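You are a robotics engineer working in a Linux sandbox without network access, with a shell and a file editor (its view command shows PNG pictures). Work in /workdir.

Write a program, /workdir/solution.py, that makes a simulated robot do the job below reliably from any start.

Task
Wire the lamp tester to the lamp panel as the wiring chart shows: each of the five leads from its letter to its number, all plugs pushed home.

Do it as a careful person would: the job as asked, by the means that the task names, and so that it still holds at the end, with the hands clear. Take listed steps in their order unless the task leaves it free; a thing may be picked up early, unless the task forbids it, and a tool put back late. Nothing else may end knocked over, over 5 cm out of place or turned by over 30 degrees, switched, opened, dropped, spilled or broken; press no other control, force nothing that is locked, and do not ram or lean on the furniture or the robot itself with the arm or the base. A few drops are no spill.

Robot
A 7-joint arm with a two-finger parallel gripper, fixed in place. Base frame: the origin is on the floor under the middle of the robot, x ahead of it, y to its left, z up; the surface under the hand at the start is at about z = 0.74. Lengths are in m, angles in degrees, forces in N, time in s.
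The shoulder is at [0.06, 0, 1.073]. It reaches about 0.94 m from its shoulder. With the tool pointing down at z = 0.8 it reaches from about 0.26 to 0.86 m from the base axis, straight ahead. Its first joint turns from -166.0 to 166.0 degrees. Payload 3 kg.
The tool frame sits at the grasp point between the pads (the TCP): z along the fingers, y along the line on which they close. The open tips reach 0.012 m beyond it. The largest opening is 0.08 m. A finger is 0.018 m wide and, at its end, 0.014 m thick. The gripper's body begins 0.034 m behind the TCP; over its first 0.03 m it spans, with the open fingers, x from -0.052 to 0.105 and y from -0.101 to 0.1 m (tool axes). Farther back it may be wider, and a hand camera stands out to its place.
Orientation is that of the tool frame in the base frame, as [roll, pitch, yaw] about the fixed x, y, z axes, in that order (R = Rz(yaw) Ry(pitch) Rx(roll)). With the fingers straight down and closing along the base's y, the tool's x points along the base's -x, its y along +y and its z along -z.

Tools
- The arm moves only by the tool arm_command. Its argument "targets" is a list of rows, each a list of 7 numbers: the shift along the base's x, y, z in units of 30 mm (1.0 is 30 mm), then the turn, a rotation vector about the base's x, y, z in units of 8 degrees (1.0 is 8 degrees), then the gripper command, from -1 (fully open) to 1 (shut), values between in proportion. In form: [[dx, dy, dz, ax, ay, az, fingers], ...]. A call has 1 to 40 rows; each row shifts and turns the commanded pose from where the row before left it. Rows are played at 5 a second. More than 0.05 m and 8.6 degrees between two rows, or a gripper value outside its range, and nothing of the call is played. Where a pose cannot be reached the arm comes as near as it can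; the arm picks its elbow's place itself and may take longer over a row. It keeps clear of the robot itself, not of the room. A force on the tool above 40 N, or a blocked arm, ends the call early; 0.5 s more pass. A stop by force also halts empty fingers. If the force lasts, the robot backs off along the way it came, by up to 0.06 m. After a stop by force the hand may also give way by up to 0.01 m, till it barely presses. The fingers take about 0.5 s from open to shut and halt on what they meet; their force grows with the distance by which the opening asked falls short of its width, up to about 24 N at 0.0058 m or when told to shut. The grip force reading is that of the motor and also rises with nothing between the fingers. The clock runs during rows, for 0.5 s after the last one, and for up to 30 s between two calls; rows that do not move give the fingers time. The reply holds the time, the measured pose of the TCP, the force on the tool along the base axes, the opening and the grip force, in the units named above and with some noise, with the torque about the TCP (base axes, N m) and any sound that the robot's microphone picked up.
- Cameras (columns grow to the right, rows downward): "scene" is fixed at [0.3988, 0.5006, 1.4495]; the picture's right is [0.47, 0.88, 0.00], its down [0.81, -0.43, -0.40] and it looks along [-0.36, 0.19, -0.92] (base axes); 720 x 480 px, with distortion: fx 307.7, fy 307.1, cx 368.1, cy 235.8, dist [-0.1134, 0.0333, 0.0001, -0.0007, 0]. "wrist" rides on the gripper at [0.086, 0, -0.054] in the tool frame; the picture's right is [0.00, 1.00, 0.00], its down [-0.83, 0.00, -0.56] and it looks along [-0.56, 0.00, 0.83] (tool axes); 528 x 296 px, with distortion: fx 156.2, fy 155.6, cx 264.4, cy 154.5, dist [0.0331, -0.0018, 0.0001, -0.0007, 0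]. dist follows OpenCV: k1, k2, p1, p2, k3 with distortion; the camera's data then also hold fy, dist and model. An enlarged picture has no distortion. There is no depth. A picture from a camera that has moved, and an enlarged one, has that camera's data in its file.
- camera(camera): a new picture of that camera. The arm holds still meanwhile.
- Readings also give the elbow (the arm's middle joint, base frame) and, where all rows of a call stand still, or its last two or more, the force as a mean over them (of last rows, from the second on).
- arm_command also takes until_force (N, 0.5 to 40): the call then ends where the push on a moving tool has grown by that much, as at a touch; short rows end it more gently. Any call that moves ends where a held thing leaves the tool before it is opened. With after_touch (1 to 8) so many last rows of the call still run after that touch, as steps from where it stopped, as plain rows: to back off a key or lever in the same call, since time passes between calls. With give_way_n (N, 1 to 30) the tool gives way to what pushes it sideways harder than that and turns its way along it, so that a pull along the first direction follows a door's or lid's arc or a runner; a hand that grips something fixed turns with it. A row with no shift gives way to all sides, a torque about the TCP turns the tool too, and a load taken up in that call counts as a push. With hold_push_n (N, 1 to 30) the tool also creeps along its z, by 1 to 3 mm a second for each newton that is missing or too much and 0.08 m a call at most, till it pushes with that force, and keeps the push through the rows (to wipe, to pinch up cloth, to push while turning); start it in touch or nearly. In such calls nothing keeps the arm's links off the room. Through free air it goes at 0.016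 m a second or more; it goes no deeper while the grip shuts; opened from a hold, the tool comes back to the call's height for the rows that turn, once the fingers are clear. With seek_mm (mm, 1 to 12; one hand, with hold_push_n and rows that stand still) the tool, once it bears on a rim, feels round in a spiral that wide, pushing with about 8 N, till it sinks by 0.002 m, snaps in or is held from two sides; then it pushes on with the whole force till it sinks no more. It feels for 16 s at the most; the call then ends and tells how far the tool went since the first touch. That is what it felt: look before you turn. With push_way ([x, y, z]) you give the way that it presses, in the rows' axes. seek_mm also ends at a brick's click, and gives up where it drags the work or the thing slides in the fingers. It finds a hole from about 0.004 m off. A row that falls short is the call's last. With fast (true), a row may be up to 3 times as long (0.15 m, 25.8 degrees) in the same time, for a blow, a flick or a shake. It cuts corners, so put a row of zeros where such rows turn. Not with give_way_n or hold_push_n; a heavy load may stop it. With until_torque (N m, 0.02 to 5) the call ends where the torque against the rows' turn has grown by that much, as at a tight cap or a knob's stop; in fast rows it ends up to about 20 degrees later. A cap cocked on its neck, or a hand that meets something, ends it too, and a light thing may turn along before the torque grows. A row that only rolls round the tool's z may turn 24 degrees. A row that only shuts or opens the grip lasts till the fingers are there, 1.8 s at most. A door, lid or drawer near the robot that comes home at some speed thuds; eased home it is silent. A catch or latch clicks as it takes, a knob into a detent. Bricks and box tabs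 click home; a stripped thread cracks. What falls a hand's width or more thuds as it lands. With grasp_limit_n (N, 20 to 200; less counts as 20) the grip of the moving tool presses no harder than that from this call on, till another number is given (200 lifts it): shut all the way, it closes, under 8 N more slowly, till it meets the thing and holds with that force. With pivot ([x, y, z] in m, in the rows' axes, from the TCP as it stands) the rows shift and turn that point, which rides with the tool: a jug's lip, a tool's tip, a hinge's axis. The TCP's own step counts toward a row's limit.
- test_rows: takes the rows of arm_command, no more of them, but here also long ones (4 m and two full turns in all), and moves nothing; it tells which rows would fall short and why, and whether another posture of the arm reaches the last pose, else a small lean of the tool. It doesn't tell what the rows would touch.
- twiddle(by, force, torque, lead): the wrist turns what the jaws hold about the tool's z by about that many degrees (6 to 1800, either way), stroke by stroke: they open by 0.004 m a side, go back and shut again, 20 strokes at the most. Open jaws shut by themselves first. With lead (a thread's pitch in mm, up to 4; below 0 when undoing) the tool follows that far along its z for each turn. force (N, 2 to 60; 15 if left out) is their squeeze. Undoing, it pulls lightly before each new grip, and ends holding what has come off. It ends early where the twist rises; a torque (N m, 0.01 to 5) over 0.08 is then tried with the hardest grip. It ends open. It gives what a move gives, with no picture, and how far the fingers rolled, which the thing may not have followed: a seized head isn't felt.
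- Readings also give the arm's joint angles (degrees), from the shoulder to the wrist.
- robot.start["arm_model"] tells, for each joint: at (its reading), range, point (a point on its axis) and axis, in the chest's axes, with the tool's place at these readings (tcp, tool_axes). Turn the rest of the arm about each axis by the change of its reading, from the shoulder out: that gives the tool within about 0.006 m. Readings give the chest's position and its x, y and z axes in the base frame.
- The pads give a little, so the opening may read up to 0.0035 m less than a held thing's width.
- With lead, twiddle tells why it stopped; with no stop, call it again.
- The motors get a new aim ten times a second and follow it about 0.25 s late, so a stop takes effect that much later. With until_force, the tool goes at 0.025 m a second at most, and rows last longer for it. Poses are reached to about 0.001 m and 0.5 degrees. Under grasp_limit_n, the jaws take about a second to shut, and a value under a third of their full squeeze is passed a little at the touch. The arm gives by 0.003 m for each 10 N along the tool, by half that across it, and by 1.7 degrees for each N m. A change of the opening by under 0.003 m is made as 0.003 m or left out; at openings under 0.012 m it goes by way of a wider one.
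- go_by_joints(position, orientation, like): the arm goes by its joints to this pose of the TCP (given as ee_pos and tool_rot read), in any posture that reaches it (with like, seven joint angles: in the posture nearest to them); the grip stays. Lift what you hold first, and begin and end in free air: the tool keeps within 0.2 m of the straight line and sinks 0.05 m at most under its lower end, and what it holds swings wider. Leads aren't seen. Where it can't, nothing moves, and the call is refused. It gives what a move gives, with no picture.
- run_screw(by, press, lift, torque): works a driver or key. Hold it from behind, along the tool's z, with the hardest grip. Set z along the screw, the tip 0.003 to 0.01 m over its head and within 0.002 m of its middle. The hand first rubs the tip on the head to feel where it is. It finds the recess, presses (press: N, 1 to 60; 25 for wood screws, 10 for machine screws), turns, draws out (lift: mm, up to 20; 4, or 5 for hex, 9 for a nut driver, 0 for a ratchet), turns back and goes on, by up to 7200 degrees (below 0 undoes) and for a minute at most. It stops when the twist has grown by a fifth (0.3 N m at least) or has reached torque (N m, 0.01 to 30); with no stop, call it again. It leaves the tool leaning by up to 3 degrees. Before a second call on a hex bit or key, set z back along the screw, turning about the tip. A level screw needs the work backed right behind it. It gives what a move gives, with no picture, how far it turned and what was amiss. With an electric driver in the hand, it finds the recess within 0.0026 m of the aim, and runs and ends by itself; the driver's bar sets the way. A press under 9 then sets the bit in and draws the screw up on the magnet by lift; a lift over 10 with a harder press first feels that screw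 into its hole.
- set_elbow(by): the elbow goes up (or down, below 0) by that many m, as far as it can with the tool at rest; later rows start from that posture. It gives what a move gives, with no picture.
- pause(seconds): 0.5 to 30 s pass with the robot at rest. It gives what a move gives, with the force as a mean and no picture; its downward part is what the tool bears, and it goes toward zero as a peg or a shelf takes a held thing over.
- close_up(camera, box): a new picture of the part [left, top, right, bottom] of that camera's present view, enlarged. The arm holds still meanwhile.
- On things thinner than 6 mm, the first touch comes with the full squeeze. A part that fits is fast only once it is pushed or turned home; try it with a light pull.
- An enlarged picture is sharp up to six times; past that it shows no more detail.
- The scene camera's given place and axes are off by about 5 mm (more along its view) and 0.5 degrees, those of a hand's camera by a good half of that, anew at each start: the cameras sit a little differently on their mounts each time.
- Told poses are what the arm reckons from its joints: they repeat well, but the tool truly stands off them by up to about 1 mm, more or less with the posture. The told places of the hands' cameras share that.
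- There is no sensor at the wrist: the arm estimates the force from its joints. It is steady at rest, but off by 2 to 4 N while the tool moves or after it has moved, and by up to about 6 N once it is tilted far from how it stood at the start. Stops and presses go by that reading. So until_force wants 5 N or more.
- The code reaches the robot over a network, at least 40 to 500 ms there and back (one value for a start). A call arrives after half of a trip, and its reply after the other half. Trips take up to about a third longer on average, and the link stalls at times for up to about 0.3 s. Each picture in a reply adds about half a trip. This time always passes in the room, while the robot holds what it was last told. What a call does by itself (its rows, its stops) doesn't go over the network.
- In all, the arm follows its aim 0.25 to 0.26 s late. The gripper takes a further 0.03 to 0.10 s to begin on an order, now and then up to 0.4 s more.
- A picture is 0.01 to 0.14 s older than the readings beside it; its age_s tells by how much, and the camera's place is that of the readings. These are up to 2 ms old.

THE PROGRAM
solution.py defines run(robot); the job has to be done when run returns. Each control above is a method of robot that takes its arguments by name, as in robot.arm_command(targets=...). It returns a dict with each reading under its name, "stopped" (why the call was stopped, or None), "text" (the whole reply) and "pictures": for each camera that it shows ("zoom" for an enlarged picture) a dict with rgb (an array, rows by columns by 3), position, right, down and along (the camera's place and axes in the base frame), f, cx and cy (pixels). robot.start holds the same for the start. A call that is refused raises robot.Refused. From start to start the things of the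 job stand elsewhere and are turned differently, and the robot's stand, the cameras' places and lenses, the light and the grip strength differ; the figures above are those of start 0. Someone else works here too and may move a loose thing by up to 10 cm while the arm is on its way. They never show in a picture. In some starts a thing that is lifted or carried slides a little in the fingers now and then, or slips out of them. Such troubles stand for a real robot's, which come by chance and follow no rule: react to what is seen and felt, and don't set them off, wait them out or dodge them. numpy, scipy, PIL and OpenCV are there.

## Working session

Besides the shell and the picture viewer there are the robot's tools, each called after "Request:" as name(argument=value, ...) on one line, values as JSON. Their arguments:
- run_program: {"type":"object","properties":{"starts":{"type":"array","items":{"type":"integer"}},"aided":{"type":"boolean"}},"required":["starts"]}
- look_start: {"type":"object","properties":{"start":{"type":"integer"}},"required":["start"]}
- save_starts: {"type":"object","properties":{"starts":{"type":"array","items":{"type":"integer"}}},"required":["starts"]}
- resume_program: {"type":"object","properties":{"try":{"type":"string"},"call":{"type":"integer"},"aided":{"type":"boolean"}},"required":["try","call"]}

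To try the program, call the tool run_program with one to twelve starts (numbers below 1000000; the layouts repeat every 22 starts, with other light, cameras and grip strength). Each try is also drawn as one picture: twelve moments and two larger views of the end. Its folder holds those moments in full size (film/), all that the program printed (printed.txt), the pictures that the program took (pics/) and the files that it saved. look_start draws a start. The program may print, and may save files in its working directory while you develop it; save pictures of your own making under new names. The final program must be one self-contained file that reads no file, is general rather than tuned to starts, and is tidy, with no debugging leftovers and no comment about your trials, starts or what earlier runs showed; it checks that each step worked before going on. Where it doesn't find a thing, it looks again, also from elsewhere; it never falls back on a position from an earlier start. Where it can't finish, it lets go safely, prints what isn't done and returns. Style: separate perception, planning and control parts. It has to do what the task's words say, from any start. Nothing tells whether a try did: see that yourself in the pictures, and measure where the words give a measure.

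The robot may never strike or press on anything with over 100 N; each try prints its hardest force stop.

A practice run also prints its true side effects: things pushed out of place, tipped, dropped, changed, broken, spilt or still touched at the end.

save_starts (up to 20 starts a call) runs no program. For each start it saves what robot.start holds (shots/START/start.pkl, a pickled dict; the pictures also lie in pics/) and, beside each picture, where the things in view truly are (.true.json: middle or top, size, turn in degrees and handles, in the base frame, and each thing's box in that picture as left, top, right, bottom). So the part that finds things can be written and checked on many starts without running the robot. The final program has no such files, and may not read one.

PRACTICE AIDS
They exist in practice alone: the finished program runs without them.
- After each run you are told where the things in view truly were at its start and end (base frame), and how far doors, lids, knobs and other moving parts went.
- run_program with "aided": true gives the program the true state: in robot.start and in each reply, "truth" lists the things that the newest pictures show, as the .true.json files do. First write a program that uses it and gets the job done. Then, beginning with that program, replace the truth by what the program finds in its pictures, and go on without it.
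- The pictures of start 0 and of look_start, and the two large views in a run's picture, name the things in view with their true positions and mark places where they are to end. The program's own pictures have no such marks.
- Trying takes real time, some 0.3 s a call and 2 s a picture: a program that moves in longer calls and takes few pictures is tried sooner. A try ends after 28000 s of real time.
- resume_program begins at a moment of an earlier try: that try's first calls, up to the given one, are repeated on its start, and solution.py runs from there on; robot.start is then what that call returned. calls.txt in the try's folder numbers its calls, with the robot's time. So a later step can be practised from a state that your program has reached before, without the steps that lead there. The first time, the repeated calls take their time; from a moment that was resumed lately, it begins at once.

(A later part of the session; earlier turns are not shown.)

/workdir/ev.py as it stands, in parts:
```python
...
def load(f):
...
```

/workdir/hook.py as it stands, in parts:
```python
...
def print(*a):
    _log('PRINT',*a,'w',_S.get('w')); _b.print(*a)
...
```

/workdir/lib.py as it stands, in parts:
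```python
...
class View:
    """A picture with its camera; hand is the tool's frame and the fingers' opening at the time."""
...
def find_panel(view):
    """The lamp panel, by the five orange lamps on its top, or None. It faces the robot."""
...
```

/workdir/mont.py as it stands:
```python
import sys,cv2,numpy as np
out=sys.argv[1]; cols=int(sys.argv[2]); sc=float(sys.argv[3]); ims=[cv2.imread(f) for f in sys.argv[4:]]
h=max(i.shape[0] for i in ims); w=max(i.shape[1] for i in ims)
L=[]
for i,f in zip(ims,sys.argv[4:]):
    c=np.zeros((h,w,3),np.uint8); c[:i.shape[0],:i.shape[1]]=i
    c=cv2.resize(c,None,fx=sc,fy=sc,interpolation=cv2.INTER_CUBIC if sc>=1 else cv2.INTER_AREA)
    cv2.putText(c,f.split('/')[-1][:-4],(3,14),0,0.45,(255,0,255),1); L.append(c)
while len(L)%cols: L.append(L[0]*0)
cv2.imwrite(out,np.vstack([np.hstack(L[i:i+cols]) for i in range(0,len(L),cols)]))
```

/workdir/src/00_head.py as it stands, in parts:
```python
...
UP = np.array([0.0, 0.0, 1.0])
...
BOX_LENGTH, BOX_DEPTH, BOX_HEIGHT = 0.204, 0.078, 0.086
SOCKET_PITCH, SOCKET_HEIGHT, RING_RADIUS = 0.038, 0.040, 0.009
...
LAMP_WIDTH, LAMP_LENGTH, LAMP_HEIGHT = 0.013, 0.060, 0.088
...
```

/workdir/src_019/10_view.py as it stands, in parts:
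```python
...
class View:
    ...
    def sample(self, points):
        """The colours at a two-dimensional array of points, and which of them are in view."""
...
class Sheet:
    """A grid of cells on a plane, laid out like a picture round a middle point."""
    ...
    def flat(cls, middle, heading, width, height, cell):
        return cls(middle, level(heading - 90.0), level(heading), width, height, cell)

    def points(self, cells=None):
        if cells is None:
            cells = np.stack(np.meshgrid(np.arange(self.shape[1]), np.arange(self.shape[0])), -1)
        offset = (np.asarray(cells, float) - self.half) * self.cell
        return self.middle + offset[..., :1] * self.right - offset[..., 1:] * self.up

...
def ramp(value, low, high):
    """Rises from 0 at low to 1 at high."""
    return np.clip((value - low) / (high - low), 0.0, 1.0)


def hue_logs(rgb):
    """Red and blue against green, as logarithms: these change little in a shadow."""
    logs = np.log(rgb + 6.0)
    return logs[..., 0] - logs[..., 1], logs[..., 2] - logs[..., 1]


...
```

View /workdir/v/a.png

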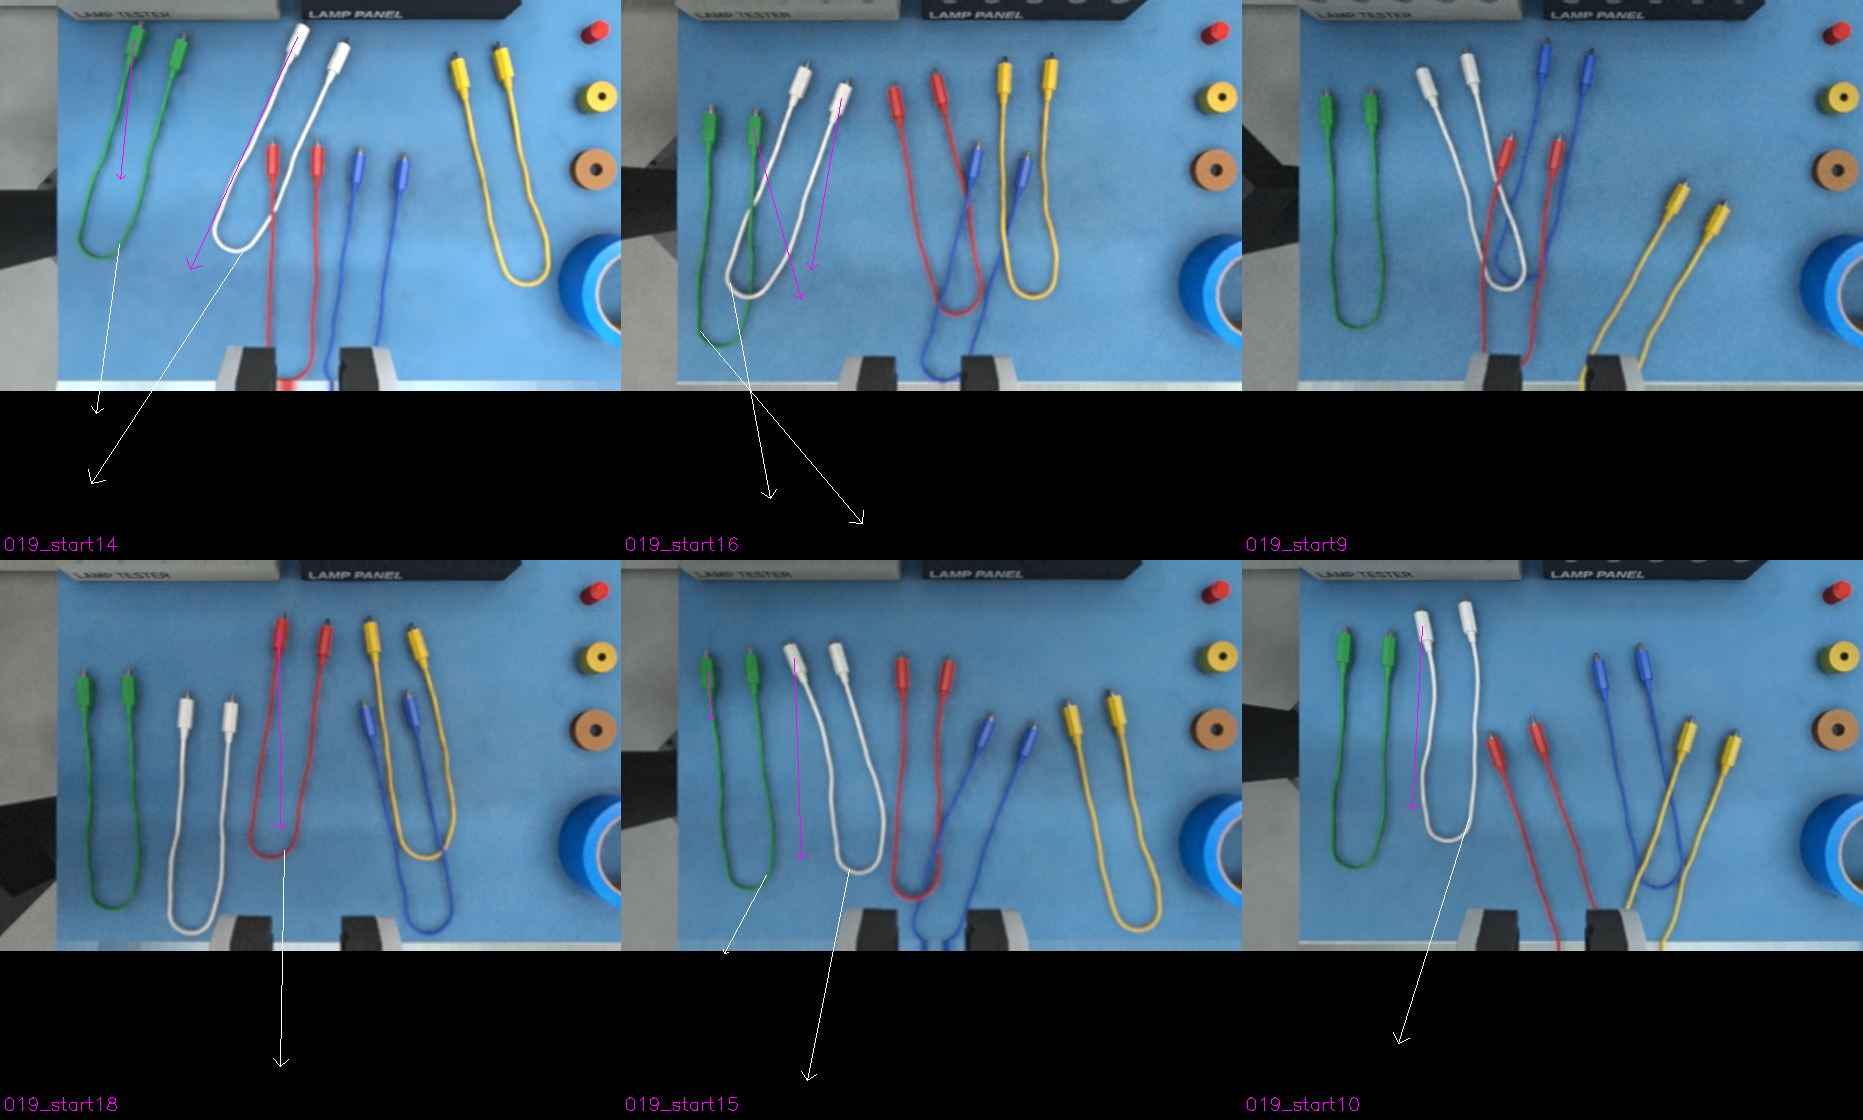

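View /workdir/start0/pics/000_scene.png

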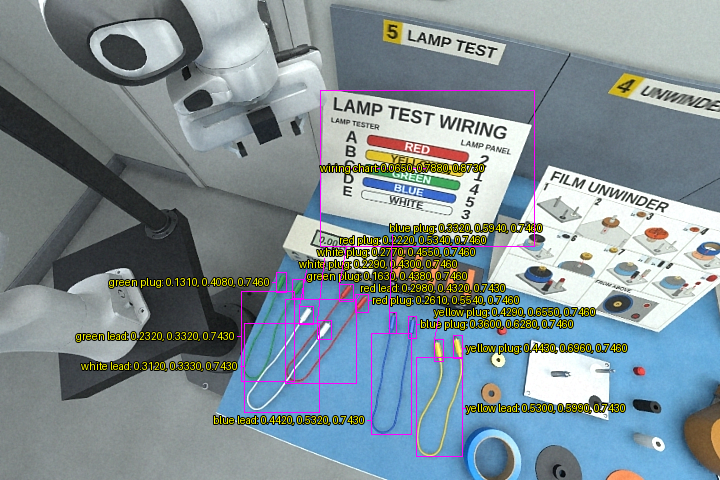

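```bash
cd /workdir && ls runs/019_start10 | grep -v '^[sc][0-9]' ; ls runs/019_start10/film; cat lg2.sh
```

```text
D.pkl
calls.txt
film
film.png
log.txt
pics
printed.txt
solution.py
00_0s.png
01_25s.png
02_55s.png
03_82s.png
04_109s.png
05_138s.png
06_195s.png
07_252s.png
08_311s.png
09_393s.png
10_488s.png
11_590s.png
# one line per step
awk -v a=${2:-0} -v b=${3:-99999} '{n=substr($1,2)+0; if(n>=a&&n<=b) print}' runs/$1/log.txt | python3 -c "
import sys,re
out=''
for l in sys.stdin:
    m=re.match(r'\[(\d+) \d+s\]\s+(.*)',l)
    if not m: continue
    n,t=m.groups()
    if t.startswith('JOB'): out+='\n'+n+' '+re.sub(r'socket (\d) of the (.).*',r'\2\1',t[4:])
    elif t.startswith('grasp'):
        g=re.match(r'grasp (\w+) cost (\S+) skew (\S+) tilt (\S+) off (\S+) tips (\S+) slide (\S+)',t).groups()
        out+=' | %s c%s k%s t%s o%.0f%s%s'%(g[0][0],g[1],g[2],g[3],float(g[4]),' HI' if float(g[5])>3 else '',' sl'+g[6] if g[6]!='0' else '')
    elif t.startswith('MOVE'): out+=' ->'+t.split()[2]
    elif t.startswith('PRINT'): out+=' !!'+t[6:].replace('Trying again: ','')[:44]
    elif t.startswith('cmd') and re.search('heard: .*(pop|thud)',t): out+=' ['+re.search('heard: (.*?) +F ',t).group(1)+n+']'
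    elif t.startswith('push False'): out+=' PUSHFAIL'
    elif t.startswith(('INSPECT','AGAIN')): out+=' '+t[:40]
print(out.strip())"
```

Request:
run_program(starts=[14,18,15,16,10,20,21,1], aided=true)

```text
start 14: the program ran to its end; ended at 23 s after 12 calls; force stops 0; side effects: none; picture: runs/021_start14/film.png
truly, at the start (base frame, m): green lead middle [0.263, 0.411, 0.743]; green plug middle [0.185, 0.511, 0.746], turned -152.0 degrees; green plug middle [0.224, 0.532, 0.746], turned -152.0 degrees; white lead middle [0.362, 0.516, 0.743]; white plug middle [0.297, 0.625, 0.746], turned -159.0 degrees; white plug middle [0.338, 0.641, 0.746], turned -159.0 degrees; red lead middle [0.465, 0.449, 0.743]; red plug middle [0.363, 0.525, 0.746], turned -135.0 degrees; red plug middle [0.395, 0.555, 0.746], turned -136.0 degrees; blue lead middle [0.521, 0.491, 0.743]; blue plug middle [0.429, 0.578, 0.746], turned -143.0 degrees; blue plug middle [0.464, 0.604, 0.746], turned -143.0 degrees; yellow lead middle [0.552, 0.668, 0.743]; yellow plug middle [0.434, 0.714, 0.746], turned -122.0 degrees; yellow plug middle [0.457, 0.752, 0.746], turned -122.0 degrees; wiring chart middle [0.084, 0.841, 0.873], turned 37.0 degrees
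truly, at the end (base frame, m): green lead middle [0.263, 0.411, 0.743]; green plug middle [0.185, 0.511, 0.746], turned -152.0 degrees; green plug middle [0.224, 0.532, 0.746], turned -152.0 degrees
Not done: the tester and the panel were not found. Without a plug: all sockets.

start 18: the program ran to its end; ended at 696 s after 396 calls; force stops 0; side effects: none; picture: runs/021_start18/film.png
truly, at the start (base frame, m): green lead middle [0.176, 0.343, 0.743]; green plug middle [0.071, 0.414, 0.746], turned -134.0 degrees; green plug middle [0.101, 0.445, 0.746], turned -134.0 degrees; white lead middle [0.254, 0.388, 0.743]; white plug middle [0.157, 0.469, 0.746], turned -140.0 degrees; white plug middle [0.19, 0.498, 0.746], turned -140.0 degrees; red lead middle [0.26, 0.503, 0.743]; red plug middle [0.168, 0.59, 0.746], turned -143.0 degrees; red plug middle [0.203, 0.616, 0.746], turned -143.0 degrees; blue lead middle [0.406, 0.542, 0.743]; blue plug middle [0.289, 0.591, 0.746], turned -122.0 degrees; blue plug middle [0.313, 0.628, 0.746], turned -122.0 degrees; yellow lead middle [0.354, 0.594, 0.743]; yellow plug middle [0.234, 0.651, 0.746], turned -126.0 degrees; yellow plug middle [0.27, 0.679, 0.746], turned -117.0 degrees; wiring chart middle [-0.042, 0.82, 0.873], turned 40.0 degrees
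truly, at the end (base frame, m): green lead middle [0.231, 0.568, 0.761]; green plug middle [0.065, 0.547, 0.78], turned -134.0 degrees; green plug middle [0.251, 0.733, 0.78], turned -135.0 degrees; white lead middle [0.257, 0.573, 0.758]; white plug middle [0.118, 0.6, 0.78], turned -134.0 degrees; white plug middle [0.224, 0.706, 0.78], turned -135.0 degrees; red lead middle [0.173, 0.543, 0.771]; red plug middle [0.197, 0.679, 0.78], turned -135.0 degrees; red plug middle [0.011, 0.493, 0.78], turned -134.0 degrees; blue lead middle [0.257, 0.595, 0.759]; blue plug middle [0.091, 0.573, 0.78], turned -135.0 degrees; blue plug middle [0.278, 0.76, 0.78], turned -134.0 degrees; yellow lead middle [0.184, 0.503, 0.76]; yellow plug middle [0.038, 0.52, 0.78], turned -135.0 degrees; yellow plug middle [0.171, 0.653, 0.78], turned -135.0 degrees; large thumb nut middle [0.403, 0.792, 0.747], turned -135.0 degrees
Trying again: the red plug is not where it was seen.
Trying again: the red plug is not where it was seen.
Trying again: the red plug is not where it was seen.
Trying again: the red plug is not where it was seen.
All five leads are plugged in as the chart shows.
filled 10 calls 396 real 1155

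start 15: the program ran to its end; ended at 653 s after 385 calls; force stops 1, the hardest at 40 N; side effects: none; picture: runs/021_start15/film.png
truly, at the start (base frame, m): green lead middle [0.312, 0.365, 0.743]; green plug middle [0.202, 0.428, 0.746], turned -130.0 degrees; green plug middle [0.23, 0.461, 0.746], turned -130.0 degrees; white lead middle [0.375, 0.45, 0.743]; white plug middle [0.253, 0.498, 0.746], turned -112.0 degrees; white plug middle [0.283, 0.529, 0.746], turned -119.0 degrees; red lead middle [0.438, 0.485, 0.743]; red plug middle [0.338, 0.563, 0.746], turned -132.0 degrees; red plug middle [0.37, 0.591, 0.746], turned -145.0 degrees; blue lead middle [0.506, 0.477, 0.743]; blue plug middle [0.436, 0.579, 0.746], turned -157.0 degrees; blue plug middle [0.472, 0.603, 0.746], turned -156.0 degrees; yellow lead middle [0.606, 0.602, 0.743]; yellow plug middle [0.488, 0.649, 0.746], turned -122.0 degrees; yellow plug middle [0.512, 0.686, 0.746], turned -122.0 degrees
truly, at the end (base frame, m): green lead middle [0.372, 0.568, 0.762]; green plug middle [0.206, 0.547, 0.78], turned -134.0 degrees; green plug middle [0.393, 0.733, 0.78], turned -135.0 degrees; white lead middle [0.396, 0.57, 0.757]; white plug middle [0.26, 0.6, 0.78], turned -134.0 degrees; white plug middle [0.366, 0.706, 0.78], turned -135.0 degrees; red lead middle [0.32, 0.515, 0.758]; red plug middle [0.152, 0.493, 0.78], turned -134.0 degrees; red plug middle [0.339, 0.679, 0.78], turned -135.0 degrees; blue lead middle [0.4, 0.595, 0.763]; blue plug middle [0.233, 0.573, 0.78], turned -135.0 degrees; blue plug middle [0.42, 0.76, 0.78], turned -135.0 degrees; yellow lead middle [0.326, 0.504, 0.76]; yellow plug middle [0.179, 0.52, 0.78], turned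 -134.0 degrees; yellow plug middle [0.312, 0.653, 0.78], turned -135.0 degrees; large thumb nut middle [0.544, 0.792, 0.747], turned -135.0 degrees
All five leads are plugged in as the chart shows.
filled 10 calls 385 real 1104

start 16: the program ran to its end; ended at 745 s after 459 calls; force stops 1, the hardest at 40 N; side effects: wt green lead a on the floor; wt green lead b on the floor; wt white lead a on the floor; wt white lead b on the floor; picture: runs/021_start16/film.png
truly, at the start (base frame, m): green lead middle [0.383, 0.34, 0.743]; green plug middle [0.284, 0.42, 0.746], turned -139.0 degrees; green plug middle [0.318, 0.449, 0.746], turned -138.0 degrees; white lead middle [0.386, 0.409, 0.743]; white plug middle [0.315, 0.514, 0.746], turned -156.0 degrees; white plug middle [0.355, 0.531, 0.746], turned -156.0 degrees; red lead middle [0.511, 0.518, 0.743]; red plug middle [0.396, 0.567, 0.746], turned -124.0 degrees; red plug middle [0.418, 0.606, 0.746], turned -121.0 degrees; blue lead middle [0.576, 0.485, 0.743]; blue plug middle [0.493, 0.58, 0.746], turned -146.0 degrees; blue plug middle [0.534, 0.606, 0.746], turned -148.0 degrees; yellow lead middle [0.558, 0.588, 0.744]; yellow plug middle [0.455, 0.659, 0.746], turned -137.0 degrees; yellow plug middle [0.484, 0.693, 0.746], turned -140.0 degrees
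truly, at the end (base frame, m): red lead middle [0.212, 0.424, 0.609]; red plug middle [0.223, 0.493, 0.78], turned -135.0 degrees; red plug middle [0.213, 0.416, 0.381], turned -10.0 degrees; blue lead middle [0.47, 0.595, 0.761]; blue plug middle [0.304, 0.573, 0.78], turned -135.0 degrees; blue plug middle [0.491, 0.76, 0.78], turned -133.0 degrees; yellow lead middle [0.397, 0.505, 0.759]; yellow plug middle [0.25, 0.52, 0.78], turned -135.0 degrees; yellow plug middle [0.383, 0.653, 0.78], turned -135.0 degrees
Trying again: the fingers met something above the white plug.
Trying again: the fingers met something above the white plug.
Trying again: the red lead is not held properly.
Trying again: the red plug is not where it was seen.
Trying again: the red plug is not where it was seen.
Trying again: the red plug is not where it was seen.
Trying again: the red plug is not where it was seen.
Trying again: the red plug is not where it was seen.
Trying again: the red plug is not where it was seen.
Trying again: the red plug is not where it was seen.
Trying again: the red plug is not where it was seen.
Trying again: the red plug is not where it was seen.
Trying again: the red plug is not where it was seen.
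Trying again: the red plug is not where it was seen.
Trying again: the red plug is not where it was seen.
Trying again: the red plug is not where it was seen.
Trying again: the red plug is not where it was seen.
Not done: too many steps went wrong. Without a plug: socket 2 of the panel, socket 3 of the tester, socket 4 of the panel, socket 5 of the tester, socket 3 of the panel.
filled 5 calls 459 real 1166

start 10: the program ran to its end; ended at 595 s after 381 calls; force stops 0; side effects: none; picture: runs/021_start10/film.png
truly, at the start (base frame, m): green lead middle [0.364, 0.305, 0.743]; green plug middle [0.266, 0.385, 0.746], turned -139.0 degrees; green plug middle [0.299, 0.414, 0.746], turned -139.0 degrees; white lead middle [0.409, 0.39, 0.743]; white plug middle [0.307, 0.455, 0.746], turned -123.0 degrees; white plug middle [0.331, 0.492, 0.746], turned -123.0 degrees; red lead middle [0.565, 0.382, 0.743]; red plug middle [0.444, 0.419, 0.746], turned -117.0 degrees; red plug middle [0.464, 0.458, 0.746], turned -117.0 degrees; blue lead middle [0.579, 0.494, 0.743]; blue plug middle [0.463, 0.545, 0.746], turned -123.0 degrees; blue plug middle [0.486, 0.582, 0.746], turned -123.0 degrees; yellow lead middle [0.642, 0.46, 0.744]; yellow plug middle [0.566, 0.561, 0.746], turned -152.0 degrees; yellow plug middle [0.605, 0.582, 0.746], turned -152.0 degrees
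truly, at the end (base frame, m): green lead middle [0.443, 0.497, 0.762]; green plug middle [0.277, 0.476, 0.78], turned -135.0 degrees; green plug middle [0.463, 0.662, 0.78], turned -135.0 degrees; white lead middle [0.458, 0.493, 0.758]; white plug middle [0.33, 0.53, 0.78], turned -135.0 degrees; white plug middle [0.436, 0.636, 0.78], turned -135.0 degrees; red lead middle [0.39, 0.444, 0.761]; red plug middle [0.223, 0.422, 0.78], turned -135.0 degrees; red plug middle [0.41, 0.609, 0.78], turned -135.0 degrees; blue lead middle [0.469, 0.524, 0.759]; blue plug middle [0.303, 0.503, 0.78], turned -135.0 degrees; blue plug middle [0.49, 0.689, 0.78], turned -135.0 degrees; yellow lead middle [0.397, 0.433, 0.761]; yellow plug middle [0.25, 0.449, 0.78], turned -135.0 degrees; yellow plug middle [0.383, 0.582, 0.78], turned -134.0 degrees; large thumb nut middle [0.615, 0.721, 0.747], turned -135.0 degrees
All five leads are plugged in as the chart shows.
filled 10 calls 381 real 1029

start 20: the program ran to its end; ended at 685 s after 372 calls; force stops 0; side effects: none; picture: runs/021_start20/film.png
truly, at the start (base frame, m): green lead middle [0.286, 0.346, 0.743]; green plug middle [0.192, 0.431, 0.746], turned -142.0 degrees; green plug middle [0.227, 0.458, 0.746], turned -142.0 degrees; white lead middle [0.395, 0.413, 0.744]; white plug middle [0.277, 0.463, 0.746], turned -122.0 degrees; white plug middle [0.303, 0.496, 0.746], turned -129.0 degrees; red lead middle [0.386, 0.477, 0.743]; red plug middle [0.309, 0.578, 0.746], turned -153.0 degrees; red plug middle [0.349, 0.598, 0.746], turned -152.0 degrees; blue lead middle [0.505, 0.597, 0.743]; blue plug middle [0.385, 0.638, 0.746], turned -119.0 degrees; blue plug middle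 [0.406, 0.677, 0.746], turned -119.0 degrees; yellow lead middle [0.597, 0.609, 0.743]; yellow plug middle [0.488, 0.675, 0.746], turned -131.0 degrees; yellow plug middle [0.517, 0.708, 0.746], turned -131.0 degrees
truly, at the end (base frame, m): green lead middle [0.373, 0.568, 0.763]; green plug middle [0.206, 0.547, 0.78], turned -134.0 degrees; green plug middle [0.393, 0.733, 0.78], turned -135.0 degrees; white lead middle [0.398, 0.571, 0.758]; white plug middle [0.26, 0.6, 0.78], turned -135.0 degrees; white plug middle [0.366, 0.706, 0.78], turned -135.0 degrees; red lead middle [0.173, 0.396, 0.62]; red plug middle [0.152, 0.492, 0.78], turned -136.0 degrees; red plug middle [0.18, 0.382, 0.395], turned 5.0 degrees; blue lead middle [0.398, 0.595, 0.759]; blue plug middle [0.233, 0.573, 0.78], turned -135.0 degrees; blue plug middle [0.42, 0.76, 0.78], turned -135.0 degrees; yellow lead middle [0.597, 0.609, 0.743]; yellow plug middle [0.488, 0.675, 0.746], turned -131.0 degrees; yellow plug middle [0.517, 0.708, 0.746], turned -131.0 degrees; wiring chart middle [0.069, 0.853, 0.873], turned 41.0 degrees
Trying again: the red plug is not where it was seen.
Trying again: the red plug is not where it was seen.
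Trying again: the red plug is not where it was seen.
Trying again: the red plug is not where it was seen.
Trying again: the red plug is not where it was seen.
Trying again: the red plug is not where it was seen.
Trying again: the red plug is not where it was seen.
Trying again: the red plug is not where it was seen.
Trying again: the red plug is not where it was seen.
Trying again: the red plug is not where it was seen.
Trying again: the red plug is not where it was seen.
Trying again: the red plug is not where it was seen.
Trying again: the red plug is not where it was seen.
Trying again: the red plug is not where it was seen.
Not done: too many steps went wrong. Without a plug: socket 2 of the panel, socket 2 of the tester, socket 1 of the panel.
filled 7 calls 372 real 1066

start 21: the program ran to its end; ended at 647 s after 364 calls; force stops 1, the hardest at 40 N; side effects: none; picture: runs/021_start21/film.png
truly, at the start (base frame, m): green lead middle [0.246, 0.375, 0.743]; green plug middle [0.135, 0.433, 0.746], turned -127.0 degrees; green plug middle [0.158, 0.468, 0.746], turned -131.0 degrees; white lead middle [0.205, 0.457, 0.743]; white plug middle [0.119, 0.55, 0.746], turned -146.0 degrees; white plug middle [0.156, 0.574, 0.746], turned -148.0 degrees; red lead middle [0.327, 0.423, 0.743]; red plug middle [0.221, 0.492, 0.746], turned -131.0 degrees; red plug middle [0.248, 0.521, 0.746], turned -138.0 degrees; blue lead middle [0.303, 0.533, 0.743]; blue plug middle [0.209, 0.618, 0.746], turned -142.0 degrees; blue plug middle [0.243, 0.645, 0.746], turned -142.0 degrees; yellow lead middle [0.405, 0.611, 0.743]; yellow plug middle [0.345, 0.722, 0.746], turned -161.0 degrees; yellow plug middle [0.386, 0.736, 0.746],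 turned -161.0 degrees
truly, at the end (base frame, m): green lead middle [0.267, 0.603, 0.763]; green plug middle [0.1, 0.582, 0.78], turned -134.0 degrees; green plug middle [0.287, 0.769, 0.78], turned -135.0 degrees; white lead middle [0.285, 0.604, 0.755]; white plug middle [0.154, 0.636, 0.78], turned -135.0 degrees; white plug middle [0.26, 0.742, 0.78], turned -134.0 degrees; red lead middle [0.212, 0.549, 0.76]; red plug middle [0.046, 0.528, 0.78], turned -135.0 degrees; red plug middle [0.233, 0.715, 0.78], turned -135.0 degrees; blue lead middle [0.293, 0.629, 0.763]; blue plug middle [0.127, 0.609, 0.78], turned -135.0 degrees; blue plug middle [0.314, 0.795, 0.78], turned -134.0 degrees; yellow lead middle [0.22, 0.539, 0.759]; yellow plug middle [0.073, 0.555, 0.78], turned -135.0 degrees; yellow plug middle [0.206, 0.688, 0.78], turned -135.0 degrees; large thumb nut middle [0.438, 0.827, 0.747], turned -135.0 degrees
All five leads are plugged in as the chart shows.
filled 10 calls 364 real 1067

start 1: the program ran to its end; ended at 827 s after 441 calls; force stops 0; side effects: none; picture: runs/021_start1/film.png
truly, at the start (base frame, m): green lead middle [0.4, 0.357, 0.743]; green plug middle [0.286, 0.412, 0.746], turned -126.0 degrees; green plug middle [0.312, 0.447, 0.746], turned -126.0 degrees; white lead middle [0.464, 0.473, 0.743]; white plug middle [0.394, 0.578, 0.746], turned -157.0 degrees; white plug middle [0.435, 0.596, 0.746], turned -157.0 degrees; red lead middle [0.503, 0.35, 0.743]; red plug middle [0.416, 0.443, 0.746], turned -147.0 degrees; red plug middle [0.453, 0.467, 0.746], turned -147.0 degrees; blue lead middle [0.597, 0.447, 0.743]; blue plug middle [0.516, 0.544, 0.746], turned -150.0 degrees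; blue plug middle [0.554, 0.566, 0.746], turned -150.0 degrees; yellow lead middle [0.61, 0.57, 0.743]; yellow plug middle [0.552, 0.683, 0.746], turned -163.0 degrees; yellow plug middle [0.594, 0.696, 0.746], turned -163.0 degrees
truly, at the end (base frame, m): green lead middle [0.479, 0.532, 0.764]; green plug middle [0.312, 0.511, 0.78], turned -135.0 degrees; green plug middle [0.499, 0.698, 0.78], turned -135.0 degrees; white lead middle [0.496, 0.529, 0.757]; white plug middle [0.366, 0.565, 0.78], turned -135.0 degrees; white plug middle [0.472, 0.671, 0.78], turned -135.0 degrees; red lead middle [0.425, 0.479, 0.762]; red plug middle [0.258, 0.457, 0.78], turned -135.0 degrees; red plug middle [0.445, 0.644, 0.78], turned -135.0 degrees; blue lead middle [0.505, 0.559, 0.762]; blue plug middle [0.339, 0.538, 0.78], turned -135.0 degrees; blue plug middle [0.526, 0.725, 0.78], turned -135.0 degrees; yellow lead middle [0.432, 0.47, 0.758]; yellow plug middle [0.285, 0.484, 0.78], turned -135.0 degrees; yellow plug middle [0.418, 0.617, 0.78], turned -135.0 degrees; large thumb nut middle [0.651, 0.757, 0.747], turned -135.0 degrees
All five leads are plugged in as the chart shows.
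filled 10 calls 441 real 1351
```

```bash
cd /workdir && for s in 16 20 18; do echo == $s; sh lg2.sh 021_start$s | cut -c1-170 | head -22; done; grep -h "40 N" runs/021_*/log.txt | cut -c1-500; cat runs/021_start14/log.txt; cat runs/021_start14/calls.txt | cut -c1-150
```

```text
== 16
31 green(-42,111)h-3s0.89 CLEAR | C c0.58 k-155 t0 o-203 ->(13,270)
51 white(34,102)h-1s0.92 CLEAR | C c0.51 k-4 t0 o-176 !!the fingers met something above the white pl
68 white(34,104)h-1s0.93 CLEAR | C c0.57 k-6 t0 o-200 !!the fingers met something above the white pl
85 white(-8,105)h2s0.95 CLEAR | C c0.63 k148 t0 o-176 ->(-87,290) [thud100] [thud, thud101]
104 yellow(206,58)h-2s0.92 t2 | b c0.00 k0 t29 o-6
134 yellow(245,52)h-49s0.94 p1 | b c0.17 k24 t29 o-6
158 red(98,82)h11s0.92 CLEAR | C c1.27 k-118 t0 o-217 !!the red lead is not held properly. w 0.014
178 blue(224,152)h-16s0.89 p5 | b c0.00 k0 t29 o-6
205 blue(179,141)h4s0.91 t4 | b c0.37 k0 t29 o-6 HI
231 red(97,75)h13s0.93 CLEAR | C c0.72 k-17 t0 o-209 ->(3,240)
249 red(-3,288)h-44s0.94 t1 | b c0.00 k0 t29 o-6
280 red(-114,57)h126s0.40 p2 !!the red plug is not where it was seen. w 0.0
298 red(-117,15)h-10s0.57 p2 !!the red plug is not where it was seen. w 0.0
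307 red(-114,57)h125s0.40 p2 !!the red plug is not where it was seen. w 0.0
322 red(-116,17)h-14s0.59 p2 !!the red plug is not where it was seen. w 0.0
334 red(-116,17)h-14s0.59 p2 !!the red plug is not where it was seen. w 0.0
346 red(-117,16)h-14s0.58 p2 !!the red plug is not where it was seen. w 0.0
355 red(-117,16)h-14s0.59 p2 !!the red plug is not where it was seen. w 0.0
364 red(-117,16)h-14s0.58 p2 !!the red plug is not where it was seen. w 0.0
382 red(-118,15)h-10s0.59 p2 !!the red plug is not where it was seen. w 0.0
400 red(-117,16)h-14s0.60 p2 !!the red plug is not where it was seen. w 0.0
415 red(-117,16)h-14s0.59 p2 !!the red plug is not where it was seen. w 0.0
== 20
28 blue(235,60)h15s0.77 p5 | b c0.00 k0 t29 o-6
57 blue(190,73)h16s0.81 t4 | b c0.00 k0 t29 o-6
87 white(32,116)h6s0.90 p3 | b c0.00 k0 t29 o-6
116 white(-10,131)h47s0.91 t5 | b c0.00 k0 t29 o-6
146 red(96,60)h-17s0.86 CLEAR | C c0.64 k137 t0 o-214 ->(13,250)
164 green(-51,89)h-6s0.89 p4 | b c0.00 k0 t29 o-6
193 green(-94,81)h66s0.89 t3 | b c0.14 k-12 t38 o-6
222 red(-1,274)h-31s0.91 t1 | b c0.00 k0 t29 o-6
250 red(-119,87)h165s0.51 p2 !!the red plug is not where it was seen. w 0.0
259 red(-120,88)h165s0.50 p2 !!the red plug is not where it was seen. w 0.0
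268 red(-119,94)h153s0.47 p2 !!the red plug is not where it was seen. w 0.0
277 red(-120,94)h151s0.46 p2 !!the red plug is not where it was seen. w 0.0
286 red(-124,34)h-3s0.63 p2 !!the red plug is not where it was seen. w 0.0
295 red(-125,33)h-2s0.63 p2 !!the red plug is not where it was seen. w 0.0
304 red(-117,15)h0s0.59 p2 !!the red plug is not where it was seen. w 0.0
313 red(-122,53)h-3s0.57 p2 !!the red plug is not where it was seen. w 0.0
322 red(-120,87)h165s0.52 p2 !!the red plug is not where it was seen. w 0.0
331 red(-103,22)h-9s0.47 p2 !!the red plug is not where it was seen. w 0.0
340 red(-119,93)h153s0.47 p2 !!the red plug is not where it was seen. w 0.0
349 red(-119,94)h153s0.47 p2 !!the red plug is not where it was seen. w 0.0
358 red(-125,34)h-2s0.63 p2 !!the red plug is not where it was seen. w 0.0
367 red(-124,34)h-2s0.62 p2 !!the red plug is not where it was seen. w 0.0 !!Not done: too many steps went wrong. Without
== 18
28 red(103,53)h-8s0.92 CLEAR | C c0.57 k-11 t0 o-199 ->(103,260)
47 blue(189,141)h12s0.89 t4 | b c0.37 k0 t29 o-6 HI
73 blue(230,128)h-31s0.91 p5 | b c0.19 k0 t29 o-6 sl10
98 yellow(239,64)h18s0.89 CLEAR | C c0.57 k-177 t0 o-179 ->(263,180)
117 white(53,136)h-4s0.93 p3 | b c0.00 k0 t29 o-6
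145 white(9,130)h38s0.92 t5 | b c0.00 k0 t29 o-6
171 green(-50,109)h3s0.88 p4 | b c0.00 k0 t29 o-6
198 green(-94,109)h68s0.88 t3 | b c0.00 k0 t29 o-6
223 yellow(236,226)h19s0.95 t2 | b c0.00 k0 t29 o-6
253 yellow(282,204)h-78s0.96 p1 | b c0.25 k36 t29 o-6
281 red(128,306)h-1s0.95 t1 | b c0.00 k0 t29 o-6
307 red(95,172)h15s0.44 p2 !!the red plug is not where it was seen. w 0.0
316 red(80,116)h-104s0.45 p2 !!the red plug is not where it was seen. w 0.0
325 red(100,169)h10s0.41 p2 !!the red plug is not where it was seen. w 0.0
334 red(101,144)h-2s0.44 p2 !!the red plug is not where it was seen. w 0.0
343 red(44,320)h121s0.88 p2 | b c0.00 k0 t29 o-6 INSPECT True !!All five leads are plugged in as the chart s
[37 59s]    cmd {'until_force': 8.0} stop: stopped in row 6: the force on the tool passed its limit at 40 N (the readings are from after the stop); the commanded pose is now the measured one heard: None  F [0.3, 1.6, 1.5] w 0.0149
[171 302s]    cmd {} stop: stopped in row 1: the force on the tool passed its limit at 40 N (the readings are from after the stop); the commanded pose is now the measured one heard: None  F [0.7, 0.4, -1.0] w 0.014
[58 109s]    cmd {} stop: stopped in row 1: the force on the tool passed its limit at 40 N (the readings are from after the stop); the commanded pose is now the measured one heard: None  F [-3.0, -1.5, 2.3] w 0.0068
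[12 23s] PRINT Not done: the tester and the panel were not found. Without a plug: all sockets. w None
[12 23s] END real 36
1 4.1 s arm_command
2 5.0 s arm_command
3 5.3 s camera
4 8.7 s arm_command
5 9.6 s arm_command
6 9.9 s camera
7 14.5 s arm_command
8 15.4 s arm_command
9 15.7 s camera
10 21.8 s arm_command
11 22.8 s arm_command
12 23.0 s camera
```

```bash
cd /workdir && cat src/20_boxes.py | sed -n 1,110p; ls runs/021_start14/pics runs/019_start14/pics | head -24; diff src/20_boxes.py src_019/20_boxes.py; diff src/10_view.py src_019/10_view.py
```

```text
# ---- the two boxes --------------------------------------------------------------------

def lamp_pattern(ahead, aside):
    off_lamp = np.abs(aside[..., None] - SOCKET_OFFSETS).min(-1)
    lamps = (off_lamp < LAMP_WIDTH / 2) & (np.abs(ahead) < LAMP_LENGTH / 2)
    top = (np.abs(aside) < BOX_LENGTH / 2 + 0.01) & (np.abs(ahead) < BOX_DEPTH / 2 + 0.01)
    return contrast(lamps, top & ~lamps)


def find_panel(view):
    """The lamp panel, by the five orange lamps on its top, or None. It faces the robot."""
    sheet = Sheet.flat([0.2, 0.0, BENCH_Z + LAMP_HEIGHT], 90.0, 1.6, 2.0, 0.004)
    rgb, seen = view.sample(sheet.points())
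    red, blue = hue_logs(rgb)
    orange = (ramp(red, 0.2, 0.45) * ramp(-blue, 0.1, 0.35) * ramp(rgb[..., 0], 70, 130) * seen)
    best = (0.0, None, None)
    for turn in range(0, 180, 3):
        match = cv2.filter2D(orange.astype(np.float32), -1,
                             turned_pattern(lamp_pattern, turn, 0.125, sheet.cell))
        _, score, _, cell = cv2.minMaxLoc(match)
        if score > best[0]:
            best = (score, cell, 90.0 + turn)
    score, cell, heading = best
    if score < 0.4:
        return None, score
    top = sheet.points(cell)
    if level(heading) @ top < 0:
        heading += 180.0
    centre = top - level(heading) * BOX_DEPTH / 2 - UP * (LAMP_HEIGHT - SOCKET_HEIGHT)
    return Box(centre, wrap(heading)), score


def display_pattern(ahead, aside):
    glass = (np.abs(aside) < 0.039) & (np.abs(ahead) < 0.014)
    frame = (np.abs(aside) < 0.043) & (np.abs(ahead) < 0.018)
    top = (np.abs(aside) < BOX_LENGTH / 2) & (np.abs(ahead) < BOX_DEPTH / 2)
    return np.where(top, np.where(glass, 0.7, np.where(frame, 0.15, 1.0)), 0.4)


def find_tester(view, panel):
    """The lamp tester, by its pale top with a framed display, near the panel; or None."""
    middle = panel.centre + UP * (BOX_HEIGHT - SOCKET_HEIGHT) + panel.inward * BOX_DEPTH / 2
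    sheet = Sheet.flat(middle, panel.heading, 0.9, 0.4, 0.002)
    rgb, _ = view.sample(sheet.points())
    pale = rgb[..., :2].min(-1)
    best = (0.0, None, None)
    for turn in range(-20, 21, 2):
        pattern = turned_pattern(display_pattern, turn, 0.108, sheet.cell)[26:-26]
        _, score, _, cell = cv2.minMaxLoc(cv2.matchTemplate(pale, pattern, cv2.TM_CCOEFF_NORMED))
        if score > best[0]:
            best = (score, np.add(cell, np.array(pattern.shape[::-1]) // 2), panel.heading + turn)
    score, cell, heading = best
    if score < 0.5:
        return None, score
    centre = sheet.points(cell) - level(heading) * BOX_DEPTH / 2 - UP * (BOX_HEIGHT - SOCKET_HEIGHT)
    return Box(centre, heading), score


def ring_rim(rgb, guess, radius):
    """The middle of a socket's ring, from its rim in a square-on picture; None if unclear."""
    angles = np.linspace(0.0, 2.0 * np.pi, 60, endpoint=False)
    spokes = np.column_stack([np.cos(angles), np.sin(angles)])
    radii = radius * np.linspace(0.62, 1.4, 48)
    middle = np.asarray(guess, float)
    for _ in range(3):
        cells = middle + spokes[:, None] * radii[:, None]
        rings = cv2.remap(rgb, cells.astype(np.float32), None, cv2.INTER_LINEAR)
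        change = np.median(rings[:, -10:], (0, 1)) - np.median(rings[:, :10], (0, 1))
        if np.linalg.norm(change) < 8.0:
            return None
        slope = ndimage.gaussian_filter1d(rings @ change, 2.0, axis=1, order=1)
        weight = np.maximum(slope - 0.5 * slope.max(1, keepdims=True), 0.0) + 1e-9
        rim = weight @ radii / weight.sum(1)
        shape = np.column_stack([spokes, np.ones(len(angles)), np.cos(2 * angles), np.sin(2 * angles)])
        fit = least_squares(lambda terms: shape @ terms - rim, [0, 0, radius, 0, 0],
                            loss="soft_l1", f_scale=0.01 * radius)
        middle = middle + fit.x[:2]
    round_enough = np.median(np.abs(fit.fun)) < 0.03 * radius and abs(fit.x[2] / radius - 1) < 0.15
    return middle if round_enough else None


def find_sockets(view, box):
    """The pixels of the box's sockets, by their index, in a view of its front."""
    sheet = Sheet(box.centre, box.right, UP, 0.26, 0.07, 0.0004)
    rgb, seen = view.sample(sheet.points())
    radius = RING_RADIUS / sheet.cell
    smooth = cv2.GaussianBlur(rgb[..., 0], (0, 0), 1.5)
    steps = np.arange(-35, 36)
    distance = np.hypot(*np.meshgrid(steps, steps)) / radius
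    ring = contrast((distance > 0.55) & (distance < 0.95), (distance > 1.05) & (distance < 1.45))
    disc = np.abs(cv2.filter2D(np.log(smooth + 20.0), -1, ring.astype(np.float32))) * seen
    slack = ndimage.maximum_filter(disc, 11)
    shifts = np.round(SOCKET_OFFSETS / sheet.cell).astype(int)
    row = ndimage.uniform_filter(sum(np.roll(slack, -shift, axis=1) for shift in shifts), 5)
    row[:, np.abs(np.arange(sheet.shape[1]) - sheet.half[0]) > 0.018 / sheet.cell] = 0.0
    row[np.abs(np.arange(sheet.shape[0]) - sheet.half[1]) > 0.018 / sheet.cell] = 0.0
    best = {}
    for _ in range(3):
        column, line = cv2.minMaxLoc(row)[3]
        if row[line, column] <= 0.0 or len(best) >= 4:
            break
        row[line - 15:line + 16] = 0.0
        found = {}
        for index, shift in enumerate(shifts):
            corner = np.array([column + shift - 10, line - 10])
            guess = corner + cv2.minMaxLoc(disc[corner[1]:corner[1] + 21, corner[0]:corner[0] + 21])[3]
            if seen[guess[1] - 30:guess[1] + 31, guess[0] - 30:guess[0] + 31].all():
                middle = ring_rim(rgb, guess, radius)
                if middle is not None:
runs/019_start14/pics:
000_scene.json
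000_scene.png
000_wrist.json
000_wrist.png
003_wrist.json
003_wrist.png
007_zoom.json
007_zoom.png
011_zoom.json
011_zoom.png
014_zoom.json
014_zoom.png
018_zoom.json
018_zoom.png
021_zoom.json
021_zoom.png
025_zoom.json
025_zoom.png
028_zoom.json
028_zoom.png
032_zoom.json
032_zoom.png
037_zoom.json
```

```bash
cd /workdir && ls runs/021_start14/pics; cat > t22.py <<'EOF'
import sys,glob,json
from lib import *
def pic(f):
    j=json.load(open(f[:-4]+'.json')); j={k:(np.array(v) if isinstance(v,list) else v) for k,v in j.items()}
    j['rgb']=cv2.imread(f)[:,:,::-1]; return j
if __name__=='__main__':
  for r in sys.argv[1:]:
    out=[]
    for f in sorted(glob.glob(f'runs/{r}/pics/*.png'))[:6]:
        if 'zoom' in f: continue
        p,s=find_panel(View(pic(f))); out.append(f"{f.split('/')[-1][:5]} {s:.2f}")
    print(r,out)
EOF
python t22.py 021_start14 019_start14 021_start16 019_start16 021_start1 021_start20 021_start21; python mont.py v/a.png 3 0.9 runs/021_start14/pics/00*.png runs/021_start14/pics/01*.png
```

```text
000_scene.json
000_scene.png
000_wrist.json
000_wrist.png
004_wrist.json
004_wrist.png
007_wrist.json
007_wrist.png
011_wrist.json
011_wrist.png
015_wrist.json
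015_wrist.png
021_start14 ['000_s 0.32', '000_w 0.25', '004_w 0.58', '007_w 0.00', '011_w 0.49', '015_w 0.00']
019_start14 ['000_s 0.32', '000_w 0.25', '003_w 0.71']
021_start16 ['000_s 0.31', '000_w 0.27', '003_w 0.84']
019_start16 ['000_s 0.31', '000_w 0.27', '003_w 0.83']
021_start1 ['000_s 0.48', '000_w 0.90']
021_start20 ['000_s 0.06', '000_w 0.72']
021_start21 ['000_s 0.27', '000_w 0.30', '003_w 0.68']
```

View /workdir/v/a.png

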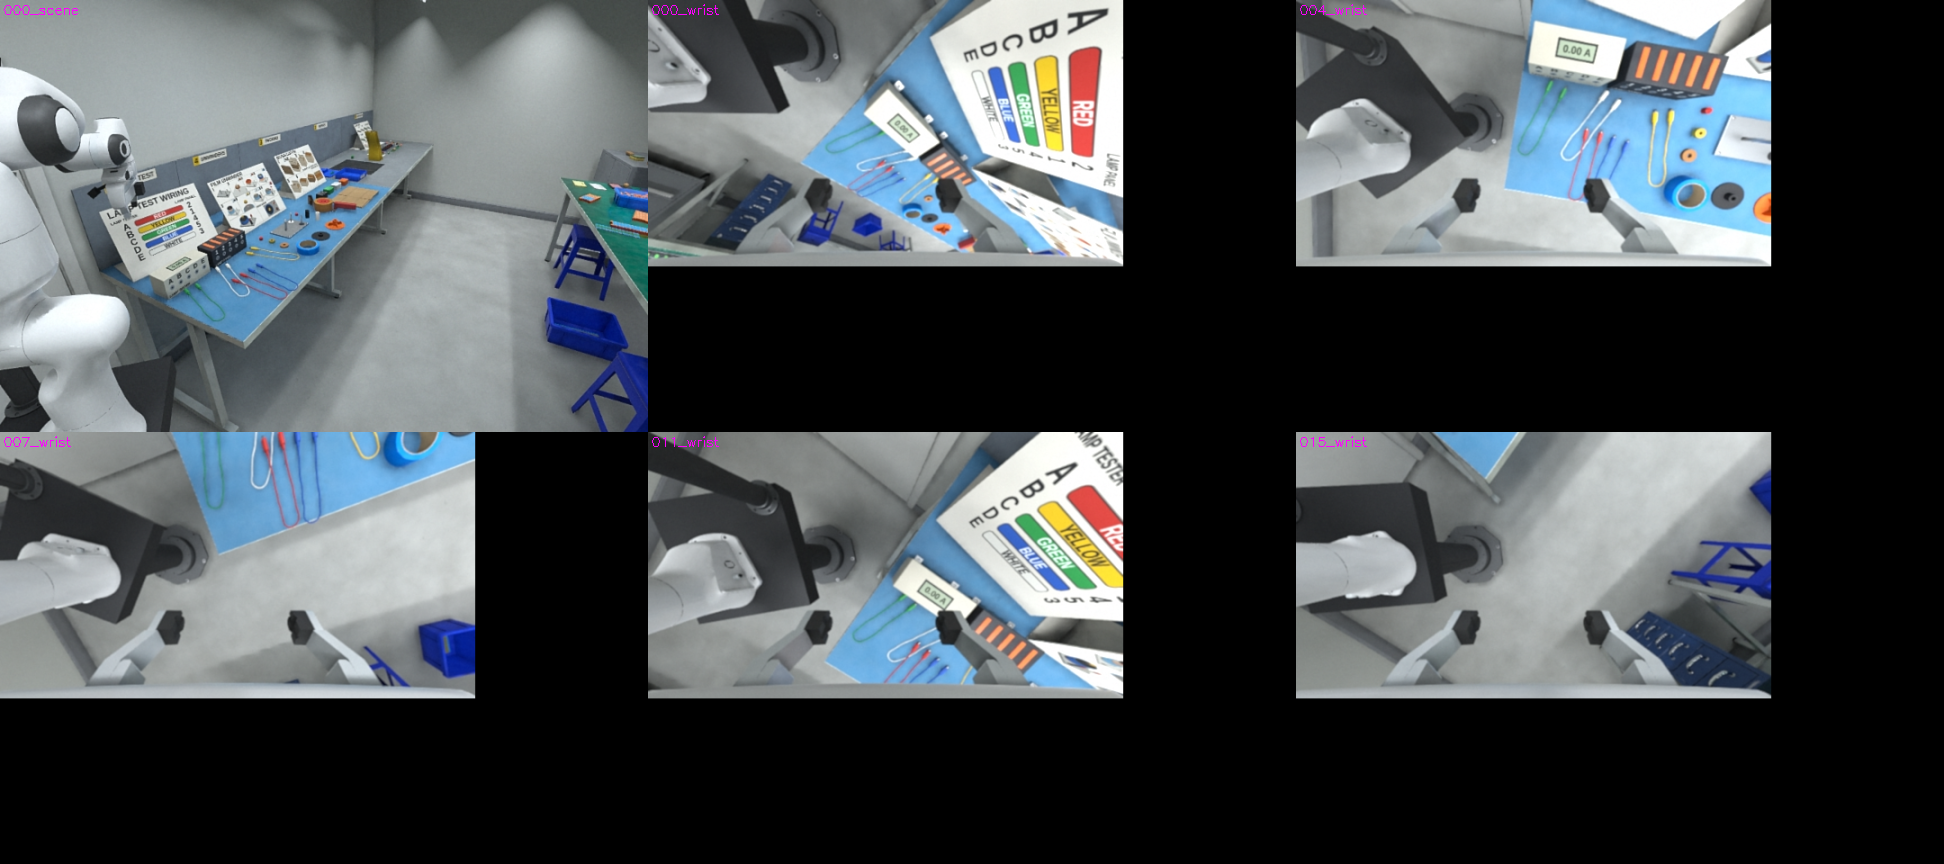

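```bash
cd /workdir && cat src/10_view.py | sed -n 1,98p | grep -n "def " ; sed -n '/^def hue_logs/,/^def blobs/p' src/10_view.py; cat > t23.py <<'EOF'
from t22 import *
ims=[]
for f in ['runs/021_start14/pics/004_wrist.png','runs/019_start14/pics/003_wrist.png','runs/021_start21/pics/003_wrist.png','runs/021_start16/pics/003_wrist.png']:
    v=View(pic(f)); p,s=find_panel(v)
    sh=Sheet.flat(p.centre+UP*(LAMP_HEIGHT-SOCKET_HEIGHT)+p.inward*BOX_DEPTH/2,p.heading,.26,.12,.001)
    rgb,seen=v.sample(sh.points()); red,blue=hue_logs(rgb)
    o=(ramp(red, 0.2, 0.45) * ramp(-blue, 0.1, 0.35) * ramp(rgb[..., 0], 70, 130) * seen)
    print(s,rgb[60,130],rgb[60,149],red[60,130],blue[60,130],red[60,149],blue[60,149])
    ims.append(np.hstack([rgb[:,:,::-1],np.dstack([o*255]*3)]))
cv2.imwrite('v/a.png',cv2.resize(np.vstack(ims).astype(np.uint8),None,fx=1.5,fy=1.5))
EOF
python t23.py
```

```text
6:def camera_frame(picture, mount=None):
16:    def __init__(self, picture, mount=None, hand=None):
25:    def pixels(self, points):
32:    def sample(self, points):
41:    def behind_hand(self, points):
54:    def __init__(self, middle, right, up, width, height, cell):
60:    def flat(cls, middle, heading, width, height, cell):
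63:    def points(self, cells=None):
69:    def cells(self, points):
74:def ramp(value, low, high):
79:def hue_logs(rgb):
85:def turned_pattern(pattern, heading, reach, cell):
95:def contrast(inside, outside):
def hue_logs(rgb):
    """Red and blue against green, as logarithms: these change little in a shadow."""
    logs = np.log(rgb + 6.0)
    return logs[..., 0] - logs[..., 1], logs[..., 2] - logs[..., 1]


def turned_pattern(pattern, heading, reach, cell):
    """A filter for a flat sheet, from a pattern over (ahead, aside) turned from the sheet's up."""
    steps = np.arange(-round(reach / cell), round(reach / cell) + 1) * cell
    right, up = np.meshgrid(steps, -steps)
    turn = np.radians(heading)
    ahead = up * np.cos(turn) - right * np.sin(turn)
    aside = right * np.cos(turn) + up * np.sin(turn)
    return pattern(ahead, aside).astype(np.float32)


def contrast(inside, outside):
    """Filter weights that give the mean over one region less the mean over another."""
    return inside / inside.sum() - outside / outside.sum()

0.5801851749420166 [255.      177.83203 103.375  ] [107.94531 109.375   116.     ] 0.35049772 -0.5192404 -0.012468815 0.05583334
0.7060835361480713 [254.56055 167.125    95.43359] [101.21289 103.      109.     ] 0.40882158 -0.5346093 -0.016531467 0.0535841
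0.6765077710151672 [255.      152.06836  91.5459 ] [88.58203  84.71875  89.663086] 0.501493 -0.48270416 0.0417037 0.053068638
0.8354336619377136 [251.65625 131.04199  74.79199] [81.75    80.42969 84.5625 ] 0.6313386 -0.52840996 0.015161037 0.04670906
```

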